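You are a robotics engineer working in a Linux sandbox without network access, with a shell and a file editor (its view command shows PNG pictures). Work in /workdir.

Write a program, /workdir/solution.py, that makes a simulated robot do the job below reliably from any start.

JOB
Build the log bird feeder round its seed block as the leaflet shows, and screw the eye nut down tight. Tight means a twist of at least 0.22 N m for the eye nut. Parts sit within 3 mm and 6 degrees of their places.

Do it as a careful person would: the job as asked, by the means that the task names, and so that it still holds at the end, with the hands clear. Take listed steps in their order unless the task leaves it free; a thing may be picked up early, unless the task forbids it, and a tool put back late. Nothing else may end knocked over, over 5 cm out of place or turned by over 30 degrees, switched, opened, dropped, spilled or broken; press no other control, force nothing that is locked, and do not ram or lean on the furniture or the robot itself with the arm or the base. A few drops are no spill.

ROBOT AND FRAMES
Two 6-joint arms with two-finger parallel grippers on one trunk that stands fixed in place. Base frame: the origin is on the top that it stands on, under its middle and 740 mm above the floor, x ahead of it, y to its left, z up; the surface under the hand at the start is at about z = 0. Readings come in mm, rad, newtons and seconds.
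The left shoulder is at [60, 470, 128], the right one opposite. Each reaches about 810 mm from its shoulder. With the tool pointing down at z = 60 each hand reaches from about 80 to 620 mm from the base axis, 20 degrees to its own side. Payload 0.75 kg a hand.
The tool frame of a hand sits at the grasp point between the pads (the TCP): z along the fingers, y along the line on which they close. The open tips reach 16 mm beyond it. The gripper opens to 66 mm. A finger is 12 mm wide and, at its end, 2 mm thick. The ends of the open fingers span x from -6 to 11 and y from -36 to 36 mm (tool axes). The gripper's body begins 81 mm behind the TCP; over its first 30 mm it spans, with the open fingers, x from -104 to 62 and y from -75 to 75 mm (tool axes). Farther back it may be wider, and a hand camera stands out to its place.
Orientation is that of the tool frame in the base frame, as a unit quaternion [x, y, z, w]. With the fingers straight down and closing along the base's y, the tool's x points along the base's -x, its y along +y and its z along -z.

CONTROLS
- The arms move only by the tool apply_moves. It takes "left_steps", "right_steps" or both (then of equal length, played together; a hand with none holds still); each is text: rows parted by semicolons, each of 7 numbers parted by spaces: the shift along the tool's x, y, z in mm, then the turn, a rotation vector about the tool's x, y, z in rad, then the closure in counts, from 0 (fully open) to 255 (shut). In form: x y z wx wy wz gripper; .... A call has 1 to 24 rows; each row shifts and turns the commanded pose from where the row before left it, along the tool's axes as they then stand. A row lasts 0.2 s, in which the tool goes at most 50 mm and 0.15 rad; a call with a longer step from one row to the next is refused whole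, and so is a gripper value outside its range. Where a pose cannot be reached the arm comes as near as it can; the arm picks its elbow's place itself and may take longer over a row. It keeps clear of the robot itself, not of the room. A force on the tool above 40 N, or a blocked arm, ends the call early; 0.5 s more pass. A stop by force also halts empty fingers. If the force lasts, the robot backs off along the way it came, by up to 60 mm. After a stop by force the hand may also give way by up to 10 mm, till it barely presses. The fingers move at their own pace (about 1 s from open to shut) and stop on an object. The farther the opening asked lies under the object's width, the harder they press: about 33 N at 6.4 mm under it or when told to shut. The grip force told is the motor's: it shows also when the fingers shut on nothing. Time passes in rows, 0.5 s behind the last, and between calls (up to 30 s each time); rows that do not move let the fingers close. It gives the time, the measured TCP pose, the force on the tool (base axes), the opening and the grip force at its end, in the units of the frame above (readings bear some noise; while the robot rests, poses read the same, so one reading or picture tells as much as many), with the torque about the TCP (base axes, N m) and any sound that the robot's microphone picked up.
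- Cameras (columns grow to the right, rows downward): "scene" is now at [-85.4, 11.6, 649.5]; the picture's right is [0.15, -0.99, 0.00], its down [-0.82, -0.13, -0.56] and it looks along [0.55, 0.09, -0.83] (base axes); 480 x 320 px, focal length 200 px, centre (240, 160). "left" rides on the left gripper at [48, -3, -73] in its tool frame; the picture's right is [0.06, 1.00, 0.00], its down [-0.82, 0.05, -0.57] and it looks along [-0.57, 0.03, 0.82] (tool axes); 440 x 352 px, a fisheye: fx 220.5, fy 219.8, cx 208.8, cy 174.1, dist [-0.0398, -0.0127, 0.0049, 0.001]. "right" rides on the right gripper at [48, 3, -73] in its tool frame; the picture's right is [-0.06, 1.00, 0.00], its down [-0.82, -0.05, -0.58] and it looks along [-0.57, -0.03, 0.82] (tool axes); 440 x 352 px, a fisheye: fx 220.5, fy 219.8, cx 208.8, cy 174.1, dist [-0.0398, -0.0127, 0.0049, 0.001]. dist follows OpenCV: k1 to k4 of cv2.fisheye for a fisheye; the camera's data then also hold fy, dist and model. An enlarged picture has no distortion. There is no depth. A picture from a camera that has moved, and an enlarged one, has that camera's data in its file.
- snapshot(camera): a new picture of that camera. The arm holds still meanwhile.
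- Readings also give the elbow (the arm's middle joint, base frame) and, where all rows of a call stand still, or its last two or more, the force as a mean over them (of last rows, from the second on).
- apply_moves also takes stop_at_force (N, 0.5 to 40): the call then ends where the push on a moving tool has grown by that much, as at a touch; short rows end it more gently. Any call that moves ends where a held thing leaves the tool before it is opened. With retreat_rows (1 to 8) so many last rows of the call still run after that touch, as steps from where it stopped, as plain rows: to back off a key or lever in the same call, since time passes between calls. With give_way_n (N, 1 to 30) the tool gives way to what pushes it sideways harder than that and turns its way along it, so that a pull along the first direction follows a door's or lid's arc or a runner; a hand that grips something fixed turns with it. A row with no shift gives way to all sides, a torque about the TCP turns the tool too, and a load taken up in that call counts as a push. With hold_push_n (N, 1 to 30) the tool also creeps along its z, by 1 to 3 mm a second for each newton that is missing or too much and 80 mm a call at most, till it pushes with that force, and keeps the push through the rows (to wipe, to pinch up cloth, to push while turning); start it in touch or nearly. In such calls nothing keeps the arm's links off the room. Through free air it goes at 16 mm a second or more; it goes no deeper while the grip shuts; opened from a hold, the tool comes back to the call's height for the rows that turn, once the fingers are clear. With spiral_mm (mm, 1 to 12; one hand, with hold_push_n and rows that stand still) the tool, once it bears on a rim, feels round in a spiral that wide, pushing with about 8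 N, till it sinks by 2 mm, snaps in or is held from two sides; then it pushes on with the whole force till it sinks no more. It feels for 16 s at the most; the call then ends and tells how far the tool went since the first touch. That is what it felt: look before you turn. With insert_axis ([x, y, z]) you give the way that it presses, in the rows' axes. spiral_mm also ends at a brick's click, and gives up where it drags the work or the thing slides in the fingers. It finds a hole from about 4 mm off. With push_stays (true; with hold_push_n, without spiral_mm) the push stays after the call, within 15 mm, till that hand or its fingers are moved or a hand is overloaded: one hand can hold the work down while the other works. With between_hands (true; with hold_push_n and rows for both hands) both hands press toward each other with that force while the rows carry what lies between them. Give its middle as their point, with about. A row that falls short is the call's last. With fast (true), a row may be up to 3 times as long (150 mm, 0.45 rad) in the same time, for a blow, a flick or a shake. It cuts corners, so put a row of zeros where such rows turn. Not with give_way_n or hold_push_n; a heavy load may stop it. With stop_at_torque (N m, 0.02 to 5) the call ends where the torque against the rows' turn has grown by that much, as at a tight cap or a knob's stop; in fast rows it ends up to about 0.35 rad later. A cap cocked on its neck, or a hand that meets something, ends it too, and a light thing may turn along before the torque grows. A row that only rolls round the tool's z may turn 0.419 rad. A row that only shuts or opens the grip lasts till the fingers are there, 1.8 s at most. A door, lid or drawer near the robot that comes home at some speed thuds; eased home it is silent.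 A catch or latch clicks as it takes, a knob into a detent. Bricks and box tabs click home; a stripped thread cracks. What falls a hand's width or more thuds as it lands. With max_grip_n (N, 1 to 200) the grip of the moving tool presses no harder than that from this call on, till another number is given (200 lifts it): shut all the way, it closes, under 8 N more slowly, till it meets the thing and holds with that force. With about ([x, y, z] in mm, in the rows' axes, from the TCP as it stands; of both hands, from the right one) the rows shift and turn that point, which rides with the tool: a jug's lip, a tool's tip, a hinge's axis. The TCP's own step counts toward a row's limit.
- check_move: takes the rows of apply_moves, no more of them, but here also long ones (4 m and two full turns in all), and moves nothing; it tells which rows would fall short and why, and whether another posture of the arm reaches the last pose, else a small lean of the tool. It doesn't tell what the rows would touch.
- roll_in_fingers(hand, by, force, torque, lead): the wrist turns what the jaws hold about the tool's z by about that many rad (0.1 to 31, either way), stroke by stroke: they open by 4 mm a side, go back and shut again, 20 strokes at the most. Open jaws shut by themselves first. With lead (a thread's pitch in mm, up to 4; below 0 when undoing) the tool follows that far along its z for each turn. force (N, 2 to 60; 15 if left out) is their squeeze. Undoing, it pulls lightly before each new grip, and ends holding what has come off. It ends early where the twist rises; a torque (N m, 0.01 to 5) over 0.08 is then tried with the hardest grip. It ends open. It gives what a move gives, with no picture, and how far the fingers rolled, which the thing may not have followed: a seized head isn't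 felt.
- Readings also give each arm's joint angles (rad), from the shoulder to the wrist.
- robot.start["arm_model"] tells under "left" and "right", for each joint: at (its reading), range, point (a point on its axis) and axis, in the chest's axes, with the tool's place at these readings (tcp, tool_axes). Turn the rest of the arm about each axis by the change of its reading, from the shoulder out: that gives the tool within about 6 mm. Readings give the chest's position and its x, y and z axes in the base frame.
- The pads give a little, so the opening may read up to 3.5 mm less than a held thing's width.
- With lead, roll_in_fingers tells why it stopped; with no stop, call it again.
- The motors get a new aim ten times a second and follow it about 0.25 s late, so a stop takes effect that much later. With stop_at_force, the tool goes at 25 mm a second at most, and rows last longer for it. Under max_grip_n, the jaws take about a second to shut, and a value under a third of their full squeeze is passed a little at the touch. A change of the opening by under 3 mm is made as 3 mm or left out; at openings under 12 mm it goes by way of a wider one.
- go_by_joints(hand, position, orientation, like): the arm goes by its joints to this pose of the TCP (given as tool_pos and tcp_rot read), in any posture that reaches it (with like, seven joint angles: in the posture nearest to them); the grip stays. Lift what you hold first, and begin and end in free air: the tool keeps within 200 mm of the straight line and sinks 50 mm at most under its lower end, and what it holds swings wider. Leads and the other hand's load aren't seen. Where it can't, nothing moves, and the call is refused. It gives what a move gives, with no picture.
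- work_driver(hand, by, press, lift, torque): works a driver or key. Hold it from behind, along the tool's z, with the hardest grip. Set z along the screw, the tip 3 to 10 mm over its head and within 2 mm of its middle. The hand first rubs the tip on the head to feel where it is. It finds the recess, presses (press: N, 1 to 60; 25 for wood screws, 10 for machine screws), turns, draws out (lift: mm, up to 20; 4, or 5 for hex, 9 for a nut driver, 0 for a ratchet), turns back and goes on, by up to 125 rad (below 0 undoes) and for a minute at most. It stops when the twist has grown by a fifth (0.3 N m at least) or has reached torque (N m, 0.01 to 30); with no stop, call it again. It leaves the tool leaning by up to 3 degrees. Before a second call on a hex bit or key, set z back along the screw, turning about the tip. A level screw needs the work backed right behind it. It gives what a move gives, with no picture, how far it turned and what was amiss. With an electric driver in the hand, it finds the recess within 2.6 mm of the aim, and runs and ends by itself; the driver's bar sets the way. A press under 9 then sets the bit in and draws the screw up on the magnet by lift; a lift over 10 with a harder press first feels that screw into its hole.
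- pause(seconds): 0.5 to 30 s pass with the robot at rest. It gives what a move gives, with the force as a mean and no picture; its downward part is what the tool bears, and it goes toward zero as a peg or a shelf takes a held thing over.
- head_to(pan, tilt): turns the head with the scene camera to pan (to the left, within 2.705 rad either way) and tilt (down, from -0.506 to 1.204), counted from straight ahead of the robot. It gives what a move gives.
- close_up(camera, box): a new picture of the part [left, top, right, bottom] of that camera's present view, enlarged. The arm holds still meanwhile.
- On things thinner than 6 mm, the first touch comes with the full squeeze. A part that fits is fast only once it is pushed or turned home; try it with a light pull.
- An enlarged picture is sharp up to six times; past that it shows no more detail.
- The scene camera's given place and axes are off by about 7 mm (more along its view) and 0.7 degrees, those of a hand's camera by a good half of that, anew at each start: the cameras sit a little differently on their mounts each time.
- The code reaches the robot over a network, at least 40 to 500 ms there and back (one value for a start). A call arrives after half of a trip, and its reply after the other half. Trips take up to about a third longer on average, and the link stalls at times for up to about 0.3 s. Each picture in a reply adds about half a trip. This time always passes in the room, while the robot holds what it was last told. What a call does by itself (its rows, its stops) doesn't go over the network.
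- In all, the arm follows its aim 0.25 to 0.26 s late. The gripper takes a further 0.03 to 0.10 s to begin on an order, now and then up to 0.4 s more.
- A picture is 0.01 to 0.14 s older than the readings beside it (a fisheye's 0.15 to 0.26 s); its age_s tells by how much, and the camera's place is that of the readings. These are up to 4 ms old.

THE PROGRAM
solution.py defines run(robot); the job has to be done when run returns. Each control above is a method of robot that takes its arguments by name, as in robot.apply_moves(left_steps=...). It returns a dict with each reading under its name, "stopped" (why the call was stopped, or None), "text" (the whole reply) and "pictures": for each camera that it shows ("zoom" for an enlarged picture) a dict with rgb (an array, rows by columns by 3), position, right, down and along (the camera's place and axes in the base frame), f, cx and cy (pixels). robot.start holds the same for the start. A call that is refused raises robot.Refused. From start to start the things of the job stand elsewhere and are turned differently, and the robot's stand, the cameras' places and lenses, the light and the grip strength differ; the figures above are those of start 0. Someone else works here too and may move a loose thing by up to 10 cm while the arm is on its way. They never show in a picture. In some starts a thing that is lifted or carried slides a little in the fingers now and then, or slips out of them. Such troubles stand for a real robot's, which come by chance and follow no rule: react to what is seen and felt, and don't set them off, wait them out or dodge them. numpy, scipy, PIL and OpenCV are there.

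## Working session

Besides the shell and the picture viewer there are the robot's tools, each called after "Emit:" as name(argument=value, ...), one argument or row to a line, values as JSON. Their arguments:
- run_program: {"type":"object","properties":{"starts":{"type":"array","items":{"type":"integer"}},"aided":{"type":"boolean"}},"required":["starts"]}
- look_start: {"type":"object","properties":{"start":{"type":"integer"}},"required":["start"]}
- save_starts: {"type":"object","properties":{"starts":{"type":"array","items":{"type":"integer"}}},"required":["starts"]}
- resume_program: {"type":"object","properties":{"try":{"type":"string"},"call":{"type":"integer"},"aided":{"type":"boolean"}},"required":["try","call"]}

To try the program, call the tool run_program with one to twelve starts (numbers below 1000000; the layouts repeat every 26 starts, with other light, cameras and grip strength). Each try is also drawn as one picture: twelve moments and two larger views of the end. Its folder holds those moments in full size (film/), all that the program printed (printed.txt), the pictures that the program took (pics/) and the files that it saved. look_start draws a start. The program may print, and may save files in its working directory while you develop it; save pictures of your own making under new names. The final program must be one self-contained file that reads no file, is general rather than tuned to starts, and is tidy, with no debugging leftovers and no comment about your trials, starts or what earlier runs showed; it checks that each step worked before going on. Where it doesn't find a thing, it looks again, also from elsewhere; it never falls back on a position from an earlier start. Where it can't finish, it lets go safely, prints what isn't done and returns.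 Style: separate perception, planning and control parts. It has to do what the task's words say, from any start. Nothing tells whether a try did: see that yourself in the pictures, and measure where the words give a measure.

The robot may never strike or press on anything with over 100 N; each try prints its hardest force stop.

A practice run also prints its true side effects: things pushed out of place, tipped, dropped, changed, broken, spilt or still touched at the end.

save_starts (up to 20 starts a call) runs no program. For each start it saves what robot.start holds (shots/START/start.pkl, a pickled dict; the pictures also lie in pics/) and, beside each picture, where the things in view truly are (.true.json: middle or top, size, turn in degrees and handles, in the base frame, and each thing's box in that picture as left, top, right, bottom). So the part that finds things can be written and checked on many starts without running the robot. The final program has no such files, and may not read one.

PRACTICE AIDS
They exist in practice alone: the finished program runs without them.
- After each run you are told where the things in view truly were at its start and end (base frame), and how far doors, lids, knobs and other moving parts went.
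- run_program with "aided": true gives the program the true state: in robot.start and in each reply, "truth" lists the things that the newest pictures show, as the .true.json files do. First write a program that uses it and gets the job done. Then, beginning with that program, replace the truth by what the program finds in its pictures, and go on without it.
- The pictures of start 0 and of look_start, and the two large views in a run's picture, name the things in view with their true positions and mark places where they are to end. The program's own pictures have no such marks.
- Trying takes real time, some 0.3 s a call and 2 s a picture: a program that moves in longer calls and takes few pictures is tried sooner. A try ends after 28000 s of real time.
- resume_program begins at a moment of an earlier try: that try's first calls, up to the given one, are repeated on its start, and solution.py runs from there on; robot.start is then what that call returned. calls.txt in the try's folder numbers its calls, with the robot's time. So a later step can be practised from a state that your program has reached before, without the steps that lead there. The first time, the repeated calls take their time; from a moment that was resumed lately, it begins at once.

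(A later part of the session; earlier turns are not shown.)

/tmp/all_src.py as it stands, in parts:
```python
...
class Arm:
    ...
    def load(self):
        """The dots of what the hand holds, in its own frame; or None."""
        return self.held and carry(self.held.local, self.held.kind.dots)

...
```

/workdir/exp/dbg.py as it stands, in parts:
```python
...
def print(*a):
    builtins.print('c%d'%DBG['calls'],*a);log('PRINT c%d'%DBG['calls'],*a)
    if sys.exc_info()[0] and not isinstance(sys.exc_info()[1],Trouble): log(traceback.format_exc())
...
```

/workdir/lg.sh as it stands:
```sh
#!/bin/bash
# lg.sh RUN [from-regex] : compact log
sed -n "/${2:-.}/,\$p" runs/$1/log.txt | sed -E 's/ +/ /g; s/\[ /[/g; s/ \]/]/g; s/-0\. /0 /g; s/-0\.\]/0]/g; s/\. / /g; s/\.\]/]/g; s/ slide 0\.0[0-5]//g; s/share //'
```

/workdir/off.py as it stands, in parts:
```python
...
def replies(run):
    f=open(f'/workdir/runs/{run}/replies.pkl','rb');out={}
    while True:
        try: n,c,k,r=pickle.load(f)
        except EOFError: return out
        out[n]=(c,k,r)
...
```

View /workdir/m.png

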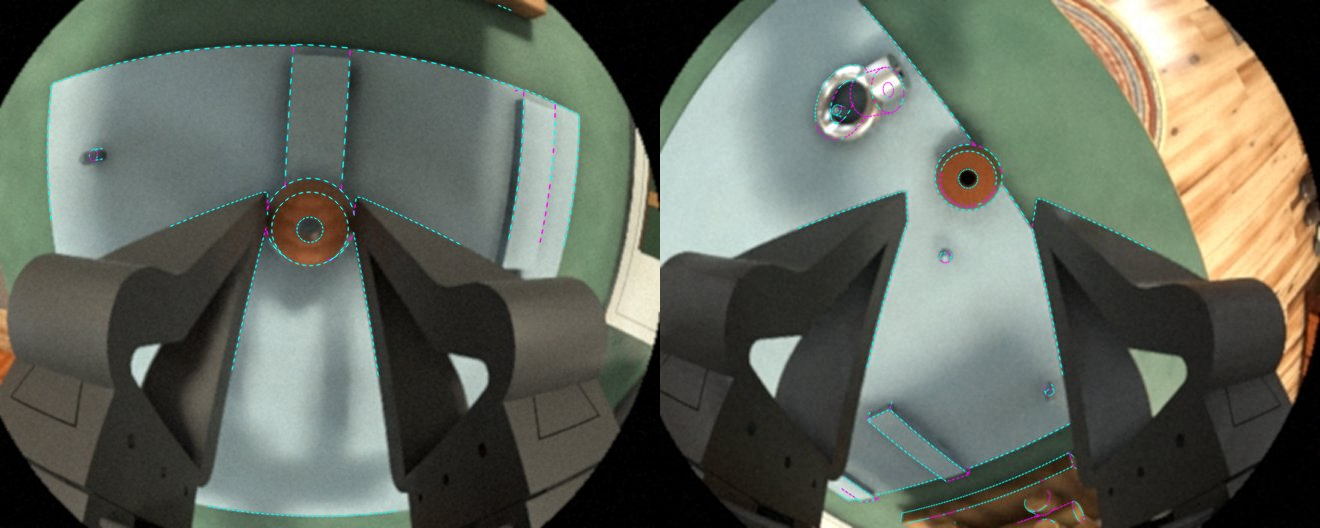

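```bash
cd /workdir && python3 mont.py m.png 2 1 runs/044_start101/L126_0.jpg runs/044_start101/L132_0.jpg runs/044_start101/L141_0.jpg runs/044_start101/L131_0.jpg; python3 - <<'E'
import pickle
f=open('/workdir/runs/044_start101/replies.pkl','rb')
R=[]
while 1:
    try:R.append(pickle.load(f))
    except EOFError:break
last=None
for n,c,k,r in R:
    if n>690:
        x=[ (t['centre'],t.get('tilt')) for t in r.get('truth',[]) if 'collar' in t['name']]
        if x and x!=last: print(n,x);last=x
E
sed -n 1,60p src/b_shapes.py
```

```text
691 [([618.0, 339.0, 16.0], 0)]
710 [([502.0, 252.0, 33.0], 1)]
718 [([544.0, 141.0, 20.0], 0)]
# ======================================================================================
# The shapes of the parts
# ======================================================================================

WOOD, BOARD, RED, COPPER, SEED, ROOFING, STEEL, TRAY, MAT, PAPER, BLACK, ANY = range(12)

# Measures in mm, each in its part's own frame. R: radius; BORE: radius of a hole; HALF: half a length.
LOG_R, LOG_HALF, NOTCH_AT, NOTCH_HALF, NOTCH_FLAT = 11.0, 67.4, 45.0, 10.5, 8.0
FLOOR_HALF, FLOOR_TOP, SILL_Z, ROD_R, ROD_TOP = 85.0, 14.0, 19.0, 2.9, 205.7
SEED_R, SEED_HALF, SEED_BORE = 27.0, 37.5, 4.4
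GABLE_HALF_Y, GABLE_EAVE, GABLE_TOP = 6.0, 11.2, 50.0
RIDGE_HALF, RIDGE_HALF_Y, RIDGE_H, ROOF_BORE = 80.0, 11.0, 21.0, 4.4
ROOF_HALF, ROOF_HALF_Y, ROOF_START, ROOF_DROP, ROOF_THICK = 78.2, 88.0, 21.9, 72.0, 6.2
COLLAR_FOOT_R, COLLAR_TOP_R, COLLAR_H, COLLAR_BORE = 14.0, 11.0, 9.0, 3.75
BOSS_R, BOSS_H, RING_R, RING_WIRE_R, RING_Z = 9.0, 11.0, 13.3, 3.5, 26.0
TRAY_X, TRAY_Y, TRAY_FOOT, TRAY_TOP, RAIL_TOP, RAIL_HALF = 125.0, 150.0, 2.7, 10.7, 18.2, 9.5
TRAY_RAIL_X, TRAY_RAIL_Y, TRAY_RAIL_HALF = -45.0, -110.0, 38.0
PEG_R, PEG_TOP, PEGS = 2.3, 17.5, ((88.0, -111.0), (88.0, -20.0), (88.0, 60.0))
RACK_X, RACK_Y, RACK_ROW, RACK_RAIL_X = 115.0, 150.0, 76.0, 105.5
RACK_SLOTS = np.array([shift(x, y, RAIL_TOP + NOTCH_FLAT) @ turn(Z, 90)
                       for x in range(-88, 89, 44) for y in (-RACK_ROW, RACK_ROW)])
LEAF_HALF, LEAF_BACK, LEAF_TOP, LEAF_THICK, LEAF_BASE, LEAF_RIB = 210.0, 137.0, 263.0, 4.0, 193.0, 125.0

# Cuts through a finger, from its tip back: z, least and greatest x, inner and outer y beyond the opening.
TIP_Z = 16.0
FINGER = ((TIP_Z, -1.7, 8.4, 0.0, 1.55), (-29.0, -17.4, 17.4, 4.35, 21.6), (-41.0, -22.0, 29.0, 5.3, 26.0),
          (-56.0, -25.0, 30.0, 6.5, 28.0), (-77.0, -17.0, 22.0, 6.5, 28.0))


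def log_pieces(top_notches=True, lower=-np.inf):
    """Corner sets of a log along x, with a flat notch above and below near each end."""
    whole = circle(LOG_R)
    cut = []
    for a, b in zip(whole, np.roll(whole, -1, axis=0)):
        top = NOTCH_FLAT if top_notches else np.inf
        if -NOTCH_FLAT <= a[1] <= top:
            cut.append(a)
        for level in (-NOTCH_FLAT, top):
            if (a[1] - level) * (b[1] - level) < 0:
                cut.append(a + (b - a) * (level - a[1]) / (b[1] - a[1]))
    inner, outer = NOTCH_AT - NOTCH_HALF, NOTCH_AT + NOTCH_HALF
    stops = [-LOG_HALF, -outer, -inner, inner, outer, LOG_HALF]
    pieces = [extrude(cut if k % 2 else whole, 0, stops[k], stops[k + 1]) for k in range(5)]
    for piece in pieces:
        piece[:, 2] = np.maximum(piece[:, 2], lower)
    return pieces


def log_shape():
    return Shape([Solid(p, WOOD) for p in log_pieces()])


def gable_shape():
    h = LOG_HALF
    board = extrude([(-h, 0), (h, 0), (h, GABLE_EAVE), (0, GABLE_TOP), (-h, GABLE_EAVE)],
                    1, -GABLE_HALF_Y, GABLE_HALF_Y)
    return Shape([Solid(p, WOOD) for p in log_pieces(top_notches=False)] + [Solid(board, RED)])


def floor_shape():
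```

View /workdir/m.png

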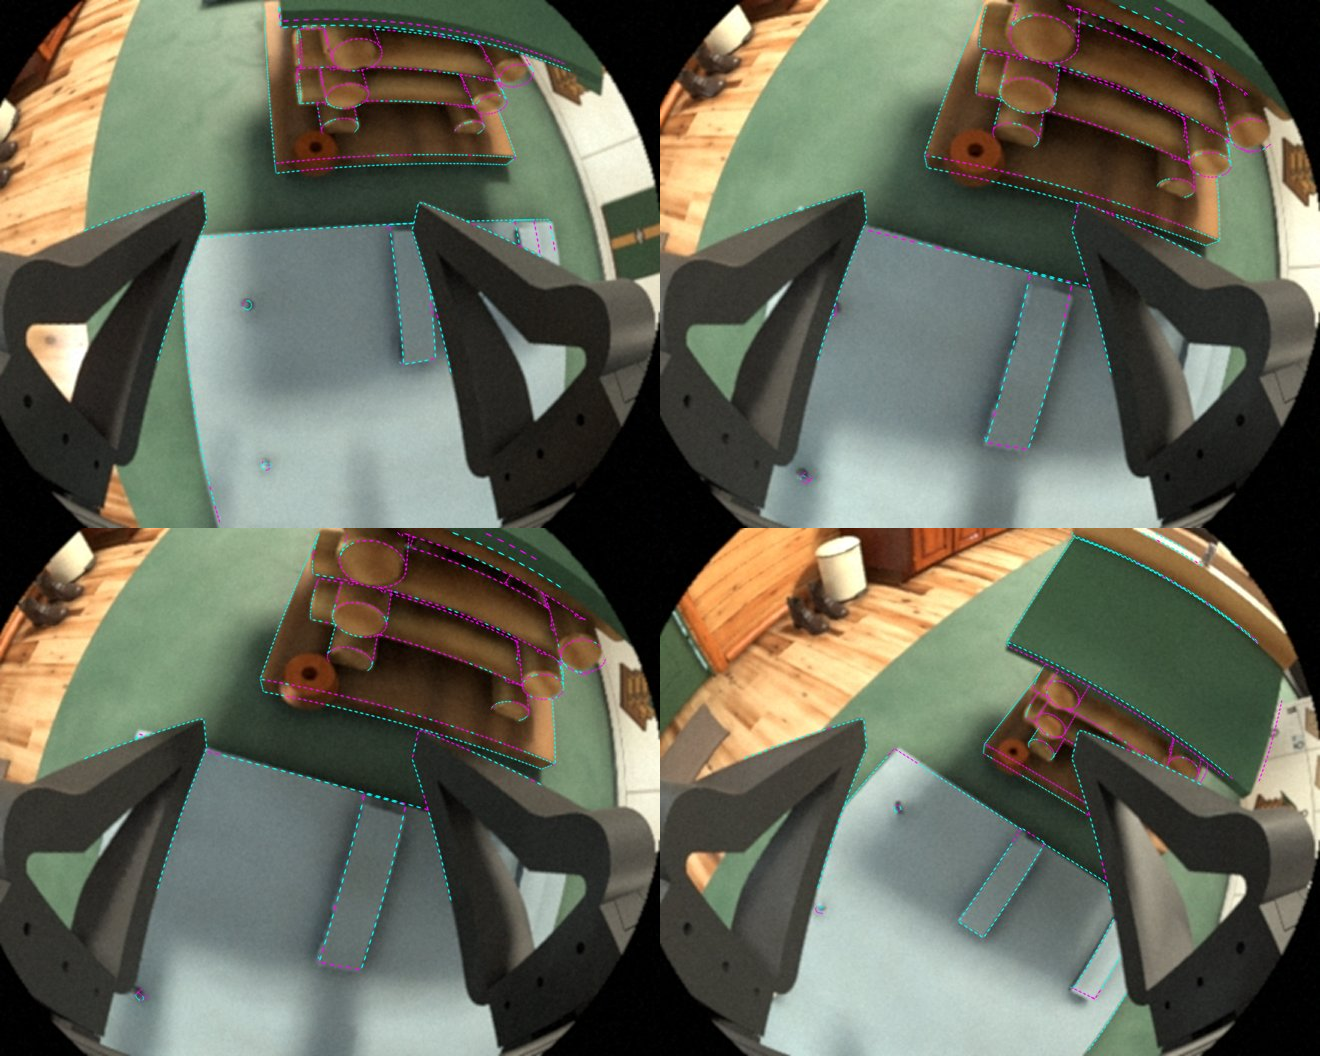

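```bash
cd /workdir && cat src/d_search.py
```

```text
# ======================================================================================
# Perception: finding the parts
# ======================================================================================

def find_table(view):
    """The table, as the outline of the patches of mat at its level."""
    points = np.moveaxis(np.mgrid[0:800:4, -800:800:4, 0:1][..., 0], 0, -1)
    pixels = view.project(points)
    mat = (view.shows(pixels) & (view.likeness(pixels, MAT) > 0.3)).astype(np.uint8)
    patch = points[cv2.morphologyEx(mat, cv2.MORPH_OPEN, np.ones((6, 6))) > 0][:, :2]
    corners = cv2.approxPolyDP(cv2.convexHull(patch.astype(np.float32)), 6, True)[:, 0]
    return Body(np.eye(4), Backdrop([Solid(extrude(corners, 2, -2, 0), MAT)], step=40.0))


def surroundings(table):
    """The room that the arms keep out of: the furniture beside the table, and the mast of the head."""
    low, high = table.shape.low[1] - 25, table.shape.high[1] + 50
    boxes = [((0, low - 300, 0), (900, low, 230)), ((0, high, 0), (900, high + 300, 230)), ((0, -60, 0), (70, 60, 600))]
    return Body(np.eye(4), Shape([Solid(block(*box), ANY) for box in boxes], step=200.0))


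def rest_belief(kind, height=None, slip=6.0, swing=8.0):
    """The information about a part that lies somewhere near here, on a level top."""
    wobble = kind.wobble
    return information((slip, slip, height or min(0.05 + wobble / 2, 2.0)), (wobble, wobble, swing))


def levelling(kind, poses):
    """The rotation vector that takes a part in a pose (or in each of several) to the nearest of its ways to lie."""
    ups = kind.lyings[np.argmax(poses[..., 2, :3] @ kind.lyings[:, 2, :3].T, axis=-1), 2, :3]
    return np.cross(np.einsum('...ij,...j->...i', poses[..., :3, :3], ups), Z)


def levelled(kind, where):
    return nudge(where @ shift(*kind.centre), np.array([0, 0, 0, *levelling(kind, where)])) @ shift(*-kind.centre)


def lower(part, eye, grounds):
    """Level a part (but for the nut), and slide it along the line of sight till it rests on the grounds or on the table."""
    if part.kind is not NUT:
        part.pose = levelled(part.kind, part.pose)
    play = np.array([(x, y, 0.0) for x, y in itertools.product((-4, -2, 0, 2, 4), repeat=2)])
    for _ in range(2):
        gap = part.position[2]
        if part.kind not in FIXTURES:
            edges = carry(part.pose, part.shape.points)
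            dots = (edges[np.argsort(edges[:, 2])[:len(edges) // 2:2]] + play[:, None]).reshape(-1, 3)
            above = part.position + 1e5 * Z
            gaps = np.minimum((first_hit(grounds, above, dots - above)[0] - 1) * 1e5, dots[:, 2])
            gap = np.where(gaps > gaps.mean() - 60, gaps, np.inf).reshape(len(play), -1).min(axis=1).max()
        ray = part.position - eye
        part.pose = shift(*(ray * -gap / ray[2])) @ part.pose


def distinct(kind, poses, scores, count, spacing):
    """Indices of the poses with the best scores, of which no two put the part in nearly the same place."""
    marks = carry(poses[:, None] @ kind.alike, kind.shape.high[None])[:, :, 0]
    chosen, left = [], np.argsort(-scores)
    while len(left) and len(chosen) < count:
        chosen.append(left[0])
        left = left[np.maximum(np.linalg.norm(marks[left] - marks[left[0], 0], axis=2).min(axis=1),
                               np.linalg.norm(poses[left, :3, 3] - poses[left[0], :3, 3], axis=1)) > spacing]
    return chosen


class Silhouettes:
    """The cells of a grid that a small part covers, seen along z, in thousands of turns about its middle."""

    CELL, SIDE, PLAY = 1.6, 32, 7

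    def __init__(self, kind):
        self.turns = np.tile(np.eye(4), (6000, 1, 1))
        self.turns[:, :3, :3] = Rotation.from_quat(np.random.default_rng(0).normal(size=(6000, 4))).as_matrix()
        self.turns = self.turns @ shift(*-kind.centre)
        cells = (carry(self.turns, kind.shape.skin)[..., :2] / self.CELL + self.SIDE / 2).astype(int)
        self.masks = np.zeros((6000, self.SIDE ** 2), np.float32)
        np.put_along_axis(self.masks, cells @ (self.SIDE, 1), self.CELL ** 2, axis=1)

    def match(self, worth):
        """For each turn, the pose in which the part covers the most worth (a function of points), and that sum."""
        half = self.SIDE // 2 + self.PLAY
        patch = worth((np.moveaxis(np.mgrid[-half:half, -half:half, 0:1][..., 0], 0, -1) + (0.5, 0.5, 0)) * self.CELL)
        windows = np.lib.stride_tricks.sliding_window_view(patch, (self.SIDE, self.SIDE))
        sums = self.masks @ windows.reshape(-1, self.SIDE ** 2).T
        poses = self.turns.copy()
        poses[:, :2, 3] += (np.column_stack(np.unravel_index(sums.argmax(axis=1), windows.shape[:2])) - self.PLAY) * self.CELL
        return poses, sums.max(axis=1)


NUT_OUTLINES = Silhouettes(NUT)


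class Search:
    """Finds parts in a view, where they explain its colours better than the known bodies do."""

    PITCH = 2
    SAMPLES = 160

    def __init__(self, view, table, known, seed):
        self.view, self.table, self.known = view, table, []
        self.random = np.random.default_rng(seed)
        self.size = view.size // self.PITCH
        self.pixels = np.mgrid[:self.size[1], :self.size[0]][::-1].reshape(2, -1).T * self.PITCH
        self.rays = view.rays(self.pixels)
        self.likeness = LIKENESS[view.colour[self.pixels[:, 1], self.pixels[:, 0]]]
        self.reach, self.material = np.full(len(self.rays), np.inf), np.full(len(self.rays), ANY)
        self.speckle = self._contrast(5, 11, 0.04)
        for body in (table, *known):
            self.add(body)

    def _contrast(self, wide, blur, full):
        """How much each pixel's brightness stands out from that of a window so wide, from 0 to 1."""
        grey = self.view.rgb.mean(axis=2).astype(np.uint8)
        contrast = cv2.blur(np.abs(np.log((grey + 8.0) / (cv2.medianBlur(grey, wide) + 8.0))), (blur, blur))
        return np.minimum(contrast[self.pixels[:, 1], self.pixels[:, 0]] / full, 1)

    def add(self, body):
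        self.known.append(body)
        reach, material = first_hit([body], self.view.position, self.rays)
        closer = reach < self.reach
        self.reach[closer], self.material[closer] = reach[closer], material[closer]
        self.gains = None

    def _gains(self):
        """For each pixel and material, how much better it would explain the pixel.

        Seed is speckled; what the leaflet shows does not count.
        """
        expected = np.where(self.material == ANY, 0.6, self.likeness[np.arange(len(self.rays)), self.material])
        gains = self.likeness - expected[:, None]
        gains[:, SEED] = self.likeness[:, SEED] * self.speckle ** 2 - expected
        gains[self.material == PAPER] = 0
        return gains

    def gain(self, kind, poses):
        """For each pose, how much better such a part there would explain the colours (-1 to 1)."""
        shape, few = kind.looks, slice(self.SAMPLES * (4 if kind in FIXTURES else 1))
        points = carry(poses, shape.skin[few])
        toward = self.view.position - points
        distance = np.linalg.norm(toward, axis=-1)
        weight = np.maximum(np.sum(toward * (shape.skin_normals[few] @ np.swapaxes(poses[:, :3, :3], 1, 2)), axis=-1), 0)
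        pixels = self.view.project(points)
        cell = np.clip(pixels / self.PITCH + 0.5, 0, self.size - 1).astype(int) @ (1, self.size[0])
        seen = self.view.shows(pixels) & (distance < self.reach[cell] + (0 if kind in FIXTURES else 25))
        return np.sum(self.gains[cell, shape.skin_materials[few]] * weight * seen, axis=1) / (weight.sum(axis=1) + 1e-9)

    def guesses(self, kind, rest, tries=5000, keep=60):
        """The best few poses of a part that lies in this way: random guesses, bred toward more gain."""
        shape, random = kind.looks, self.random
        merit = np.maximum(self.gains[:, np.unique(shape.skin_materials)].max(axis=1) - 0.2, 0) ** 2
        merit = merit * (self.material != ANY) + 1e-9
        picks = random.choice(len(merit), tries, p=merit / merit.sum())
        pixels, poses = self.pixels[picks], np.tile(rest, (tries, 1, 1))
        if kind not in FIXTURES:
            behind = self.view.position[2] + self.rays[picks, 2] * np.minimum(self.reach[picks], 1e4)
            poses[:, 2, 3] += np.where(np.arange(tries) % 3, 10, np.clip(behind, 0, 200))
        poses[:, :3] = about(2, random.uniform(0, 2 * np.pi, tries)) @ poses[:, :3]
        spots = np.einsum('nij,nj->ni', poses[:, :3, :3], random.choice(shape.skin, tries)) + poses[:, :3, 3]
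        poses[:, :3, 3] += self.view.on_level(pixels, spots[:, 2:]) - spots
        size = kind.size
        for spread in (1.0, 0.6, 0.35, 0.2, 0.1):
            poses = self._best(kind, poses, keep, size * spread / 8)[0]
            young = np.repeat(poses, 16, axis=0)
            young[:, :3, :3] = about(2, random.normal(size=len(young)) * 25 * DEG * spread) @ young[:, :3, :3]
            young[:, :2, 3] += random.normal(size=(len(young), 2)) * size / 8 * spread
            poses = np.vstack([poses, young])
            keep = keep * 3 // 4
        return self._best(kind, poses, 6, size / 6)

    def _best(self, kind, poses, count, spacing):
        gain = self.gain(kind, poses)
        chosen = distinct(kind, poses, gain, count, spacing)
        return poses[chosen], gain[chosen]

    def _steel(self):
        """A picture of how much each pixel looks like steel on bare ground: it glints, and it mirrors the warm room."""
        scale = self.view.focal[0] / (1.2 * self.view.position[2])
        colour = cv2.GaussianBlur(self.view.rgb, (0, 0), max(0.5 * scale, 0.8))[self.pixels[:, 1], self.pixels[:, 0]] + 8
        redness = np.log(colour[:, 0] / colour[:, 1]).reshape(self.size[::-1])
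        disc = cv2.getStructuringElement(cv2.MORPH_ELLIPSE, (int(26 * scale / self.PITCH) | 1,) * 2)
        on_tray = redness.ravel()[self.material == TRAY]
        ground = np.maximum(cv2.morphologyEx(redness, cv2.MORPH_OPEN, disc), np.percentile(on_tray, 30) if len(on_tray) else -1)
        warmth = np.clip((redness - ground) / 0.06 - 0.3, 0, 1)
        grey = self.likeness[:, [STEEL, TRAY, MAT, BLACK]].max(axis=1)
        glint = (grey * self._contrast(int(26 * scale) | 1, 1, 0.25)).reshape(warmth.shape)
        plain, bare = (cv2.erode(np.isin(self.material, materials).astype(np.uint8).reshape(warmth.shape), np.ones((7, 7)))
                       for materials in ((TRAY, MAT), (TRAY, MAT, BOARD)))
        wooden = CHANCE[self.view.colour[self.pixels[:, 1], self.pixels[:, 0]]][:, [WOOD, SEED]].sum(axis=1).reshape(warmth.shape)
        return (np.where(plain, 1 - (1 - warmth) * (1 - 0.4 * glint), glint * bare) * (1 - wooden)).astype(np.float32)

    def _nut_guesses(self, steel, spot):
        """Poses in which the nut's silhouette covers the most steel round a spot: some at rest, some leaning; and that area."""
        frame = pose(spot, axes_from(spot - self.view.position, X))
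        poses, covered = NUT_OUTLINES.match(lambda cells: steel(carry(frame, cells)) - 0.3)
        poses = frame @ poses
        lean = np.linalg.norm(levelling(NUT, poses), axis=1)
        fits = covered > max(60, covered.max() / 2)
        resting, leaning = (poses[kept][distinct(NUT, poses[kept], covered[kept], 9, 9.0)]
                            for kept in (fits & (lean < 0.3), fits & (lean > 0.3) & (lean < 0.7)))
        guesses = [*(levelled(NUT, where) for where in resting), *leaning]
        lowered = [shift(*(frame[:3, 2] * (8 - carry(guess, NUT.dots)[:, 2].min()) / frame[2, 2])) @ guess for guess in guesses]
        return lowered, covered.max()

    def _find_nut(self):
        """The nut, which may lean in any way: at one of the largest spots of steel, in the turn whose edges suit best."""
        view, picture = self.view, self._steel()

        def steel(points):
            pixels = view.project(points)
            return view.sample(picture, pixels / self.PITCH) * view.shows(pixels)

        points = np.moveaxis(np.mgrid[240:800:2, -700:700:2, 20:21][..., 0], 0, -1)
        distance = np.linalg.norm(points - view.position, axis=-1)
        areas = cv2.GaussianBlur(steel(points) ** 2 * (view.position[2] - 20) / distance * (distance < 2 * view.focal[0]), (0, 0), 5)
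        best, support, least = None, 0.0, areas.max() / 2
        for _ in range(3):
            spot = points.reshape(-1, 3)[np.argmax(areas)]
            guesses, covered = self._nut_guesses(steel, spot) if areas.max() > least else ([], 0)
            areas[np.linalg.norm(points - spot, axis=-1) < 40] = 0
            if guesses:
                nut = Part(NUT, guesses[0])
                share = best_fit([(view, [nut], self.known)], nut, guesses, rest_belief(NUT, 6.0, 10.0))[0]
                nut.mix_ups = [inverse(nut.pose) @ guess for guess in guesses]
                on_tray = any(body.shape is PARTS_TRAY.shape and apart(body.pose, nut.pose)[0] < 190 for body in self.known)
                merit = share + covered / 800 - (0.1 if on_tray else 0.25)
                best, support = max((best, support), (nut, merit), key=lambda option: option[1])
        return best, support

    def find(self, kind):
        """The likeliest further part of this kind, and the share of its outline that the view bears out."""
        if kind is NUT:
            return self._find_nut()
        if self.gains is None:
            self.gains = self._gains()
        guesses = [guess for rest in kind.rests for guess in zip(*self.guesses(kind, rest))]
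        for rack in (body for body in self.known if body.shape is RACK.shape and kind is LOG):
            guesses += zip(rack.pose @ RACK_SLOTS, self.gain(kind, rack.pose @ RACK_SLOTS) * 1.1)
        guesses.sort(key=lambda guess: -guess[1])
        best, merit, support = None, 0.0, 0.0
        for where, gain in guesses:
            if gain < max(0.1, 0.6 * guesses[0][1]) or support > 0.85:
                break
            body = Body(where, kind.looks)
            fit = Fit([(self.view, [body], self.known)], {body: rest_belief(kind, 12.0, 10.0)})
            fit.run((12.0, 6.0, 3.0, 1.5)[kind not in FIXTURES:])
            share, gain = fit.support(body)[0], self.gain(kind, body.pose[None])[0]
            on_table = self.table.shape.distance(body.position[None] * (1, 1, 0))[0] < 40 + kind.size / 2
            if on_table and gain > 0.1 and share * gain ** 0.5 > merit:
                best, merit, support = Part(kind, body.pose), share * gain ** 0.5, share
        return best, support


class World:
    """What is known of the things on the table. It is stale when something is not where it was."""

    def __init__(self):
        self.table, self.room, self.parts, self.stale = None, None, [], False
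        self.last_seen, self.searches = {}, 0

    def of(self, *kinds):
        return [part for part in self.parts if part.kind in kinds]

    def loose(self, *kinds):
        """The parts that still lie about."""
        return [part for part in self.of(*kinds or KINDS) if part.parent is None and part.kind not in FIXTURES]

    def lacks(self, kind):
        return len(self.of(kind)) < kind.count

    @property
    def floor(self):
        return next(iter(self.of(FLOOR)), None)

    def feeder(self):
        """The floor, and the parts that sit on it."""
        return [self.floor] + [part for part in self.parts if part.parent is self.floor]

    def on_seat(self, kind, seat):
        return [part for part in self.of(kind) if part.parent is self.floor and apart(part.local, seat)[0] < 14]

    def open_steps(self):
        """The steps that have empty seats: each a kind of part and those seats."""
        steps = [(kind, [seat for seat in seats if not self.on_seat(kind, seat)]) for kind, seats in STEPS]
        return [step for step in steps if step[1]]

    def doubt_top(self):
        """Cast doubt on the parts of the last step that has been begun."""
        layers = [[part for seat in seats for part in self.on_seat(kind, seat)] for kind, seats in STEPS]
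        for part in next((layer for layer in layers[::-1] if layer), ()):
            part.sure = False

    def forget(self, part):
        self.last_seen[part.kind] = part.middle
        self.parts.remove(part)

    def discover(self, view, kinds, blockers, bars):
        """Add and return the lacking parts of these kinds that the view shows; the bars are ever lower shares of outline.

        Bits of other things look like the nut, so it comes last and has to meet the first bar.
        """
        count = len(self.parts)
        rounds = [(bar, [kind for kind in kinds if kind is not NUT]) for bar in bars] + [(bars[0], [NUT] * (NUT in kinds))]
        for bar, sought in rounds:
            lacking = [kind for kind in sought if self.lacks(kind)]
            self.searches += 1
            search = lacking and Search(view, self.table, [*self.parts, *blockers], self.searches)
            for kind in lacking:
                while self.lacks(kind):
                    part, support = search.find(kind)
                    if support < bar:
                        break
                    search.add(part)
                    self.parts.append(part)
        return self.parts[count:]
```

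```bash
cd /workdir && ./lg.sh 044_start91 'take eye nut' | cut -c1-250 | head -60; for r in 87 86 104 107 108 110; do echo == $r; ./lg.sh 044_start$r 'take eye nut' | grep -E 'dip|!!|PRINT|^stroke' | cut -c1-170 | head -9; done
```

```text
take eye nut cost 1.2 left [582.7 383.9 11.3 88.5 0.3 0] [582.9 390.7 38.6 -91.6 -50.3 -180] w 7.0
 L118 c661 l 0.79/1708 0.81/772 hand [-0.2 0.6 0.8 -0.1 -0.1 0.1] tgt [0.1 0.3 0.7 -0.3 -0.1 0.3] fl [0.3 -0.1 0] Terr [-1.8 -0.1 -2.8] yaw 1 tilt 1/0 
 grip left 5.3 33.4
watch [508.6 -160.1 239.1 -171.9 -4.9 85.2]
 L119 c676 l 0.66/4564 0.62/219 hand [0.5 -1.2 2 0.1 0.2 0.1] held [-0.5 -0.2 0.3 -0.7 -0.1 -0.7] fl [-0.3 -0.5 0.4] T none 
 L120 c681 l 0.67/3714 0.59/96 0.39/681 hand [0.2 -0.3 0.2 0.1 0 0.1] held [0.8 0.6 -0.9 -0.1 -3.2 -1.6] tgt [0.5 -1.2 0 0 0 -0.1] fl [0.5 -1.2 -0.1] Terr [0 0 -0.1] yaw 0 tilt 0/0 
 L121 c685 l 0.67/3686 0.78/85 0.41/703 hand [-0.3 -0.2 0.5 0 0 0] held [-0.3 0.1 -0.8 -0.4 -2.7 0.1] tgt [0 -0.7 0 0 0 0.1] fl [0 -0.7 0.1] Terr [0 0 -0.1] yaw 0 tilt 0/0 
 sighted [('roof', array([-1.2, 0.1, 189.7, 89.8, -0.4, 0.3])), ('collar', array([0.4, 0.2, 189.6, -20 , 0.8, 0.2]))]
 L122 c691 l 0.69/4903 0.40/976 hand [-0.4 0.4 -0.2 0 -0.1 0] held [1.2 0.3 -0.3 1.1 0.5 0.9] fl [-0.1 1.6 0] T none 
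 misfit align [[-1.3, -2.3, 8.2]]
 L123 c706 l 0.70/4782 0.41/812 hand [0.1 0.2 0.2 0 -0.1 0] held [-1.6 -0.2 0.4 -0.5 1.5 1.1] fl [0 0.4 0] T none 
 misfit align [[-1.8, -1.8, 6.2]]
 L124 c721 l 0.71/4858 0.45/857 hand [-0.3 0 -0.2 0 0 -0.1] held [-0.1 -0.3 0.3 0.5 0.3 0.2] fl [0.1 0.2 0] T none 
 misfit align [[-1.1, -1.5, 6.1]]
 L125 c736 l 0.71/4876 0.46/883 hand [-0.3 -0.2 -0.4 0 0 0] held [0 -0.2 0.2 0.2 0.7 0.3] fl [0.6 0.2 0] T none 
 misfit align [[-0.5, -0.5, 6.0]]
 L126 c751 l 0.74/4908 0.67/885 hand [0.2 0.2 0.2 0.1 -0.1 0.1] held [-1 0.2 1.9 0.5 -1.6 -0.4] fl [0.1 0.1 0] T none 
 misfit align [[1.1, -0.2, 3.2]]
 misfit entries [[-0.1, 0.2, 2.7]]
 dip 7.7 moved [0.2 0.1 0.3]
 !! 755 apply_moves stopped in row 3 (left hand): the force on the tool passed its limit at 40 N (the readings are from after the stop); the commanded pose is now the measured one | stops so far: 1, the hardest at 40 N
PRINT c755 Trouble: the left arm was stopped: stopped in row 3 (left hand): the force on the tool passed its limit at 40 N (the readings are from after the stop); the commanded pose is now the measured one
CP 755 stage 1 try 2 t 1085 real 1826
 dip -8.0 moved [-0.1 -0.9 2.8]
 dip 0.0 moved [0 -0.2 0]
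 !! 758 apply_moves None | heard: thud / stops so far: 1, the hardest at 40 N
survey c 763
rack[498,-216,0,180,0,0] | loor[479,53,0,93,0,0] | flet[328,-12,0,-4,0,0] | tray[493,326,0,-1,0,0]
 L127 c773 l 0.56/2489 0.09/708 hand [-1 -0.5 2.3 0 0 -0.1] tgt [-0.2 0.6 0.5 0 0 -12.7] fl [-0.3 0.4 0] T none 
PRINT c773 Trouble: the eye nut is not where it was
CP 773 stage 0 try 1 t 1113 real 1857
survey c 775
rack[498,-216,0,180,0,0] | loor[479,53,0,93,0,0] | flet[328,-12,0,-4,0,0] | tray[493,326,0,-1,0,0]
check eye nut
 L128 c786 r 0.69/3941 0.10/872 hand [-0.6 1.3 0.7 -0.3 0 0.1] tgt [1.1 1.3 1.5 -0.3 -0.1 44.1] fl [0.9 0.4 0.2] T none BEST [-0.1 0.1 0.3 -0.1 -0.1 27.7] 0.11
 judged eye nut False 0.11 [0 0 0 0 0 0] SEAT T none
 L129 c792 r 0.69/3854 0.07/776 hand [-0.9 1 0.5 -0.2 -0.1 0.1] tgt [-0.3 0.6 0.7 -0.2 -0.1 62.1] fl [-0.4 0.2 0] T none BEST [-0.1 0.3 1 -0.2 -0.1 65] 0.13
 judged eye nut False 0.13 [0 0 0 0 0 0] SEAT T none
 L130 c798 r 0.74/4582 0.12/746 hand [0.5 0.9 1.5 -0.1 0 -0.1] tgt [0.2 -0.2 -1.3 -0.1 0 -6.6] fl [0.3 -0.3 0] T none BEST [0 0 -0.2 0 0 -0.2] 0.12
 judged eye nut False 0.12 [0 0 0 0 0 0] SEAT T none
check collar
 L131 c802 r 0.79/4403 0.89/421 hand [0 -0.3 0.2 0 0.1 0] tgt [0.1 -1.3 0 0.7 -0.2 0.1] fl [0.1 -0.4 -0.1] Terr [-0.1 0.3 2.2] yaw -54 tilt 0/0 
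 judged collar True 0.89 [-1.1 0 0.1 -0.3 -0.8 0.2] SEAT Terr [-0.2 1.5 2.1] yaw -54 tilt 1/0
survey c 804
rack[498,-216,0,180,0,0] | loor[479,53,0,93,0,0] | flet[328,-12,0,-4,0,0] | tray[493,326,0,-1,0,0] | nut?[642,-121,23,-102,1,103]
explore eye nut [621.6 -116.6 17.9] right [595.9 -162.6 78.6 59.5 -44.3 -179.3]
 L132 c814 r 0.76/1825 hand [-0.2 -0.7 -1.9 0.1 -0.1 0] fl [0 0.1 -0.5] 
 L133 c817 r 0.71/2955 0.58/907 hand [0 0.1 0 0.1 -0.1 0] tgt [2.9 8.6 -0.4 -167.2 56.4 -35.3] fl [-0.2 0.1 -0.1] T none BEST [1.2 4.4 -0.5 -170.1 44.5 -36.1] 0.65
 -> [(array([655 , -123.1, 12.5, 79.1, 4.5, -101.9]), np.True_)]
make room eye nut
PRINT c817 Trouble: no hand can take the eye nut
CP 817 stage 1 try 3 t 1184 real 1927
survey c 819
rack[498,-216,0,180,0,0] | loor[479,53,0,93,0,0] | flet[328,-12,0,-4,0,0] | tray[493,326,0,-1,0,0] | nut?[655,-123,13,79,4,-102]
explore eye nut [634.4 -119.5 8.1] right [593.4 -156.7 66.4 39.1 -44.1 -179.1]
 L134 c829 r 0.71/1056 hand [-0.1 -0.6 -1 0 0 -0.1] fl [-0.2 -0.1 -0.4] 
 L135 c832 r 0.71/2185 0.70/898 hand [0 0.1 0.1 0 -0.1 0] tgt [1.1 1 -2.8 5.1 2.5 0.5] fl [0 0.2 -0.1] T none BEST [0.1 0.1 -0.3 0.3 0.1 0.2] 0.70
 -> [(array([655.1, -123.8, 12 , 77.3, 3.8, -101.7]), np.True_)]
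make room eye nut
PRINT c832 Trouble: no hand can take the eye nut
== 87
 dip 8.9 moved [0.5 0.4 -5.2]
 dip -8.0 moved [-0.3 0.3 0.3]
 dip 0.0 moved [-0.7 -0.2 -0.4]
stroke [-0.1] z 203.9 floor [427.9 -52 91] [([420.0, -53.0, 103.0], 91.0)]
stroke [-0.23, -0.28, -0.2] z 203.5 floor [427.9 -55.9 90.6] [([420.0, -53.0, 103.0], 91.0)]
stroke [-0.18, -0.38, -0.22, -0.15, -0.11] z 203.2 floor [431.3 -53.8 90.5] [([423.0, -55.0, 103.0], 91.0)]
stroke [-0.21, -0.2, -0.15] z 202.9 floor [431 -57.2 90] [([424.0, -54.0, 103.0], 90.0)]
stroke [-0.27, -0.31, -0.19, -0.18] z 202.8 floor [434.8 -53.9 90.1] [([426.0, -56.0, 103.0], 90.0)]
stroke [-0.22, -0.28, -0.16] z 202.4 floor [434.7 -57.9 89.5] [([427.0, -55.0, 103.0], 90.0)]
== 86
 dip 7.8 moved [1 0.2 -4.5]
 dip -8.0 moved [-1.1 0.4 0.9]
 dip 0.0 moved [-0.2 0.1 -0.1]
stroke [-0.35, -0.2, -0.14] z 203.3 floor [494 33.7 88.7] [([489.0, 38.0, 103.0], 90.0)]
stroke [-0.14] z 204.3 floor [498.2 34.8 89] [([493.0, 35.0, 103.0], 89.0)]
stroke [-0.37] z 203.7 floor [496.2 32.7 89.3] [([490.0, 32.0, 103.0], 90.0)]
stroke [-0.29] z 203.6 floor [493.4 29.7 88.8] [([486.0, 27.0, 103.0], 89.0)]
stroke [-0.08, -0.06] z 204.1 floor [492.5 29.1 88.5] [([487.0, 29.0, 103.0], 89.0)]
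stroke [-0.13, -0.31, -0.2, -0.16] z 203.2 floor [492.4 28.3 88.1] [([488.0, 29.0, 103.0], 89.0)]
== 104
 dip 7.6 moved [0.2 1.1 -5.1]
 dip -8.0 moved [-0.4 -0.8 0]
 dip 0.0 moved [-1.3 -0.3 0.2]
stroke [-0.08, -0.21, -0.24, -0.14, -0.1] z 203.2 floor [445.5 24.4 -87.7] [([448.0, 32.0, 103.0], 93.0)]
stroke [-0.31, -0.13, -0.1] z 203.2 floor [447.6 24.4 -88.3] [([449.0, 31.0, 103.0], 93.0)]
stroke [-0.1, -0.22, -0.24, -0.14, -0.1] z 202.7 floor [446.3 25.1 -89.1] [([449.0, 32.0, 103.0], 92.0)]
stroke [-0.35, -0.1, -0.05] z 202.7 floor [448.9 26.2 -89.6] [([450.0, 33.0, 103.0], 91.0)]
stroke [-0.09, -0.2, -0.21, -0.13, -0.06] z 202.2 floor [447.6 27.3 -90.2] [([450.0, 35.0, 103.0], 91.0)]
stroke [-0.33, -0.11, -0.04] z 202.2 floor [449.2 27.6 -90.9] [([451.0, 35.0, 103.0], 90.0)]
== 107
 dip 8.1 moved [0.5 -1.6 -3.1]
 dip -8.0 moved [-1 1.1 1.4]
 dip 0.0 moved [-0.3 0.6 -2.1]
PRINT c668 Trouble: the eye nut is not where it was
 dip 8.4 moved [0.7 0.6 -5.6]
 dip -8.0 moved [0.3 0 0.2]
 dip 0.0 moved [0.2 0 0]
stroke [-0.41, -0.18, -0.14] z 203.1 floor [438.2 55.9 88.6] [([428.0, 59.0, 103.0], 89.0)]
stroke [-0.31, -0.2, -0.12] z 203.5 floor [440.4 57 89.1] [([430.0, 57.0, 103.0], 88.0)]
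== 108
 dip 7.7 moved [2.1 -0.2 -3.5]
 dip -8.0 moved [-0.1 0.4 0.5]
 dip 0.0 moved [0.2 -0.3 0]
stroke [-0.28, -0.07, -0.1] z 203.4 floor [460.5 41.9 74.2] [([465.0, 54.0, 103.0], 75.0)]
stroke [-0.33, -0.14, -0.11] z 203.6 floor [463 42.1 74] [([466.0, 53.0, 103.0], 75.0)]
stroke [-0.11, -0.23, -0.15, -0.12, -0.04] z 203.2 floor [464.1 44.3 74] [([467.0, 55.0, 103.0], 74.0)]
stroke [-0.37, -0.14, -0.06] z 203.1 floor [464.7 43.5 73.2] [([467.0, 55.0, 103.0], 74.0)]
stroke [-0.19, -0.28, -0.14, -0.07, -0.11] z 202.8 floor [464.6 44.7 73.3] [([467.0, 56.0, 103.0], 73.0)]
stroke [0.02, 0.07, -0.06] z 202.5 floor [464.9 43.6 72.6] [([467.0, 55.0, 103.0], 73.0)]
== 110
 dip 6.6 moved [0.5 -0.2 -2.7]
 dip -8.0 moved [-2.3 2.7 0.2]
 dip 0.0 moved [-0.2 0.3 0.5]
stroke [-0.17, -0.04, -0.12] z 204.4 floor [446.2 86.2 -95.6] [([455.0, 84.0, 103.0], 83.0)]
stroke [-0.26, -0.06] z 204.5 floor [449 87.3 -95.6] [([459.0, 81.0, 103.0], 82.0)]
stroke [-0.11, -0.17, -0.42, -0.12, -0.08, -0.05] z 203.8 floor [450.5 88.1 -95.7] [([460.0, 82.0, 103.0], 82.0)]
stroke [-0.24, -0.05] z 204.0 floor [450.4 88.9 -96] [([461.0, 82.0, 103.0], 82.0)]
stroke [-0.07, -0.16, -0.38, -0.09, -0.03, -0.06] z 203.3 floor [449.5 87.6 -96.5] [([460.0, 81.0, 103.0], 82.0)]
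stroke [-0.24, -0.06] z 203.5 floor [450.5 88 -96.7] [([460.0, 81.0, 103.0], 81.0)]
```

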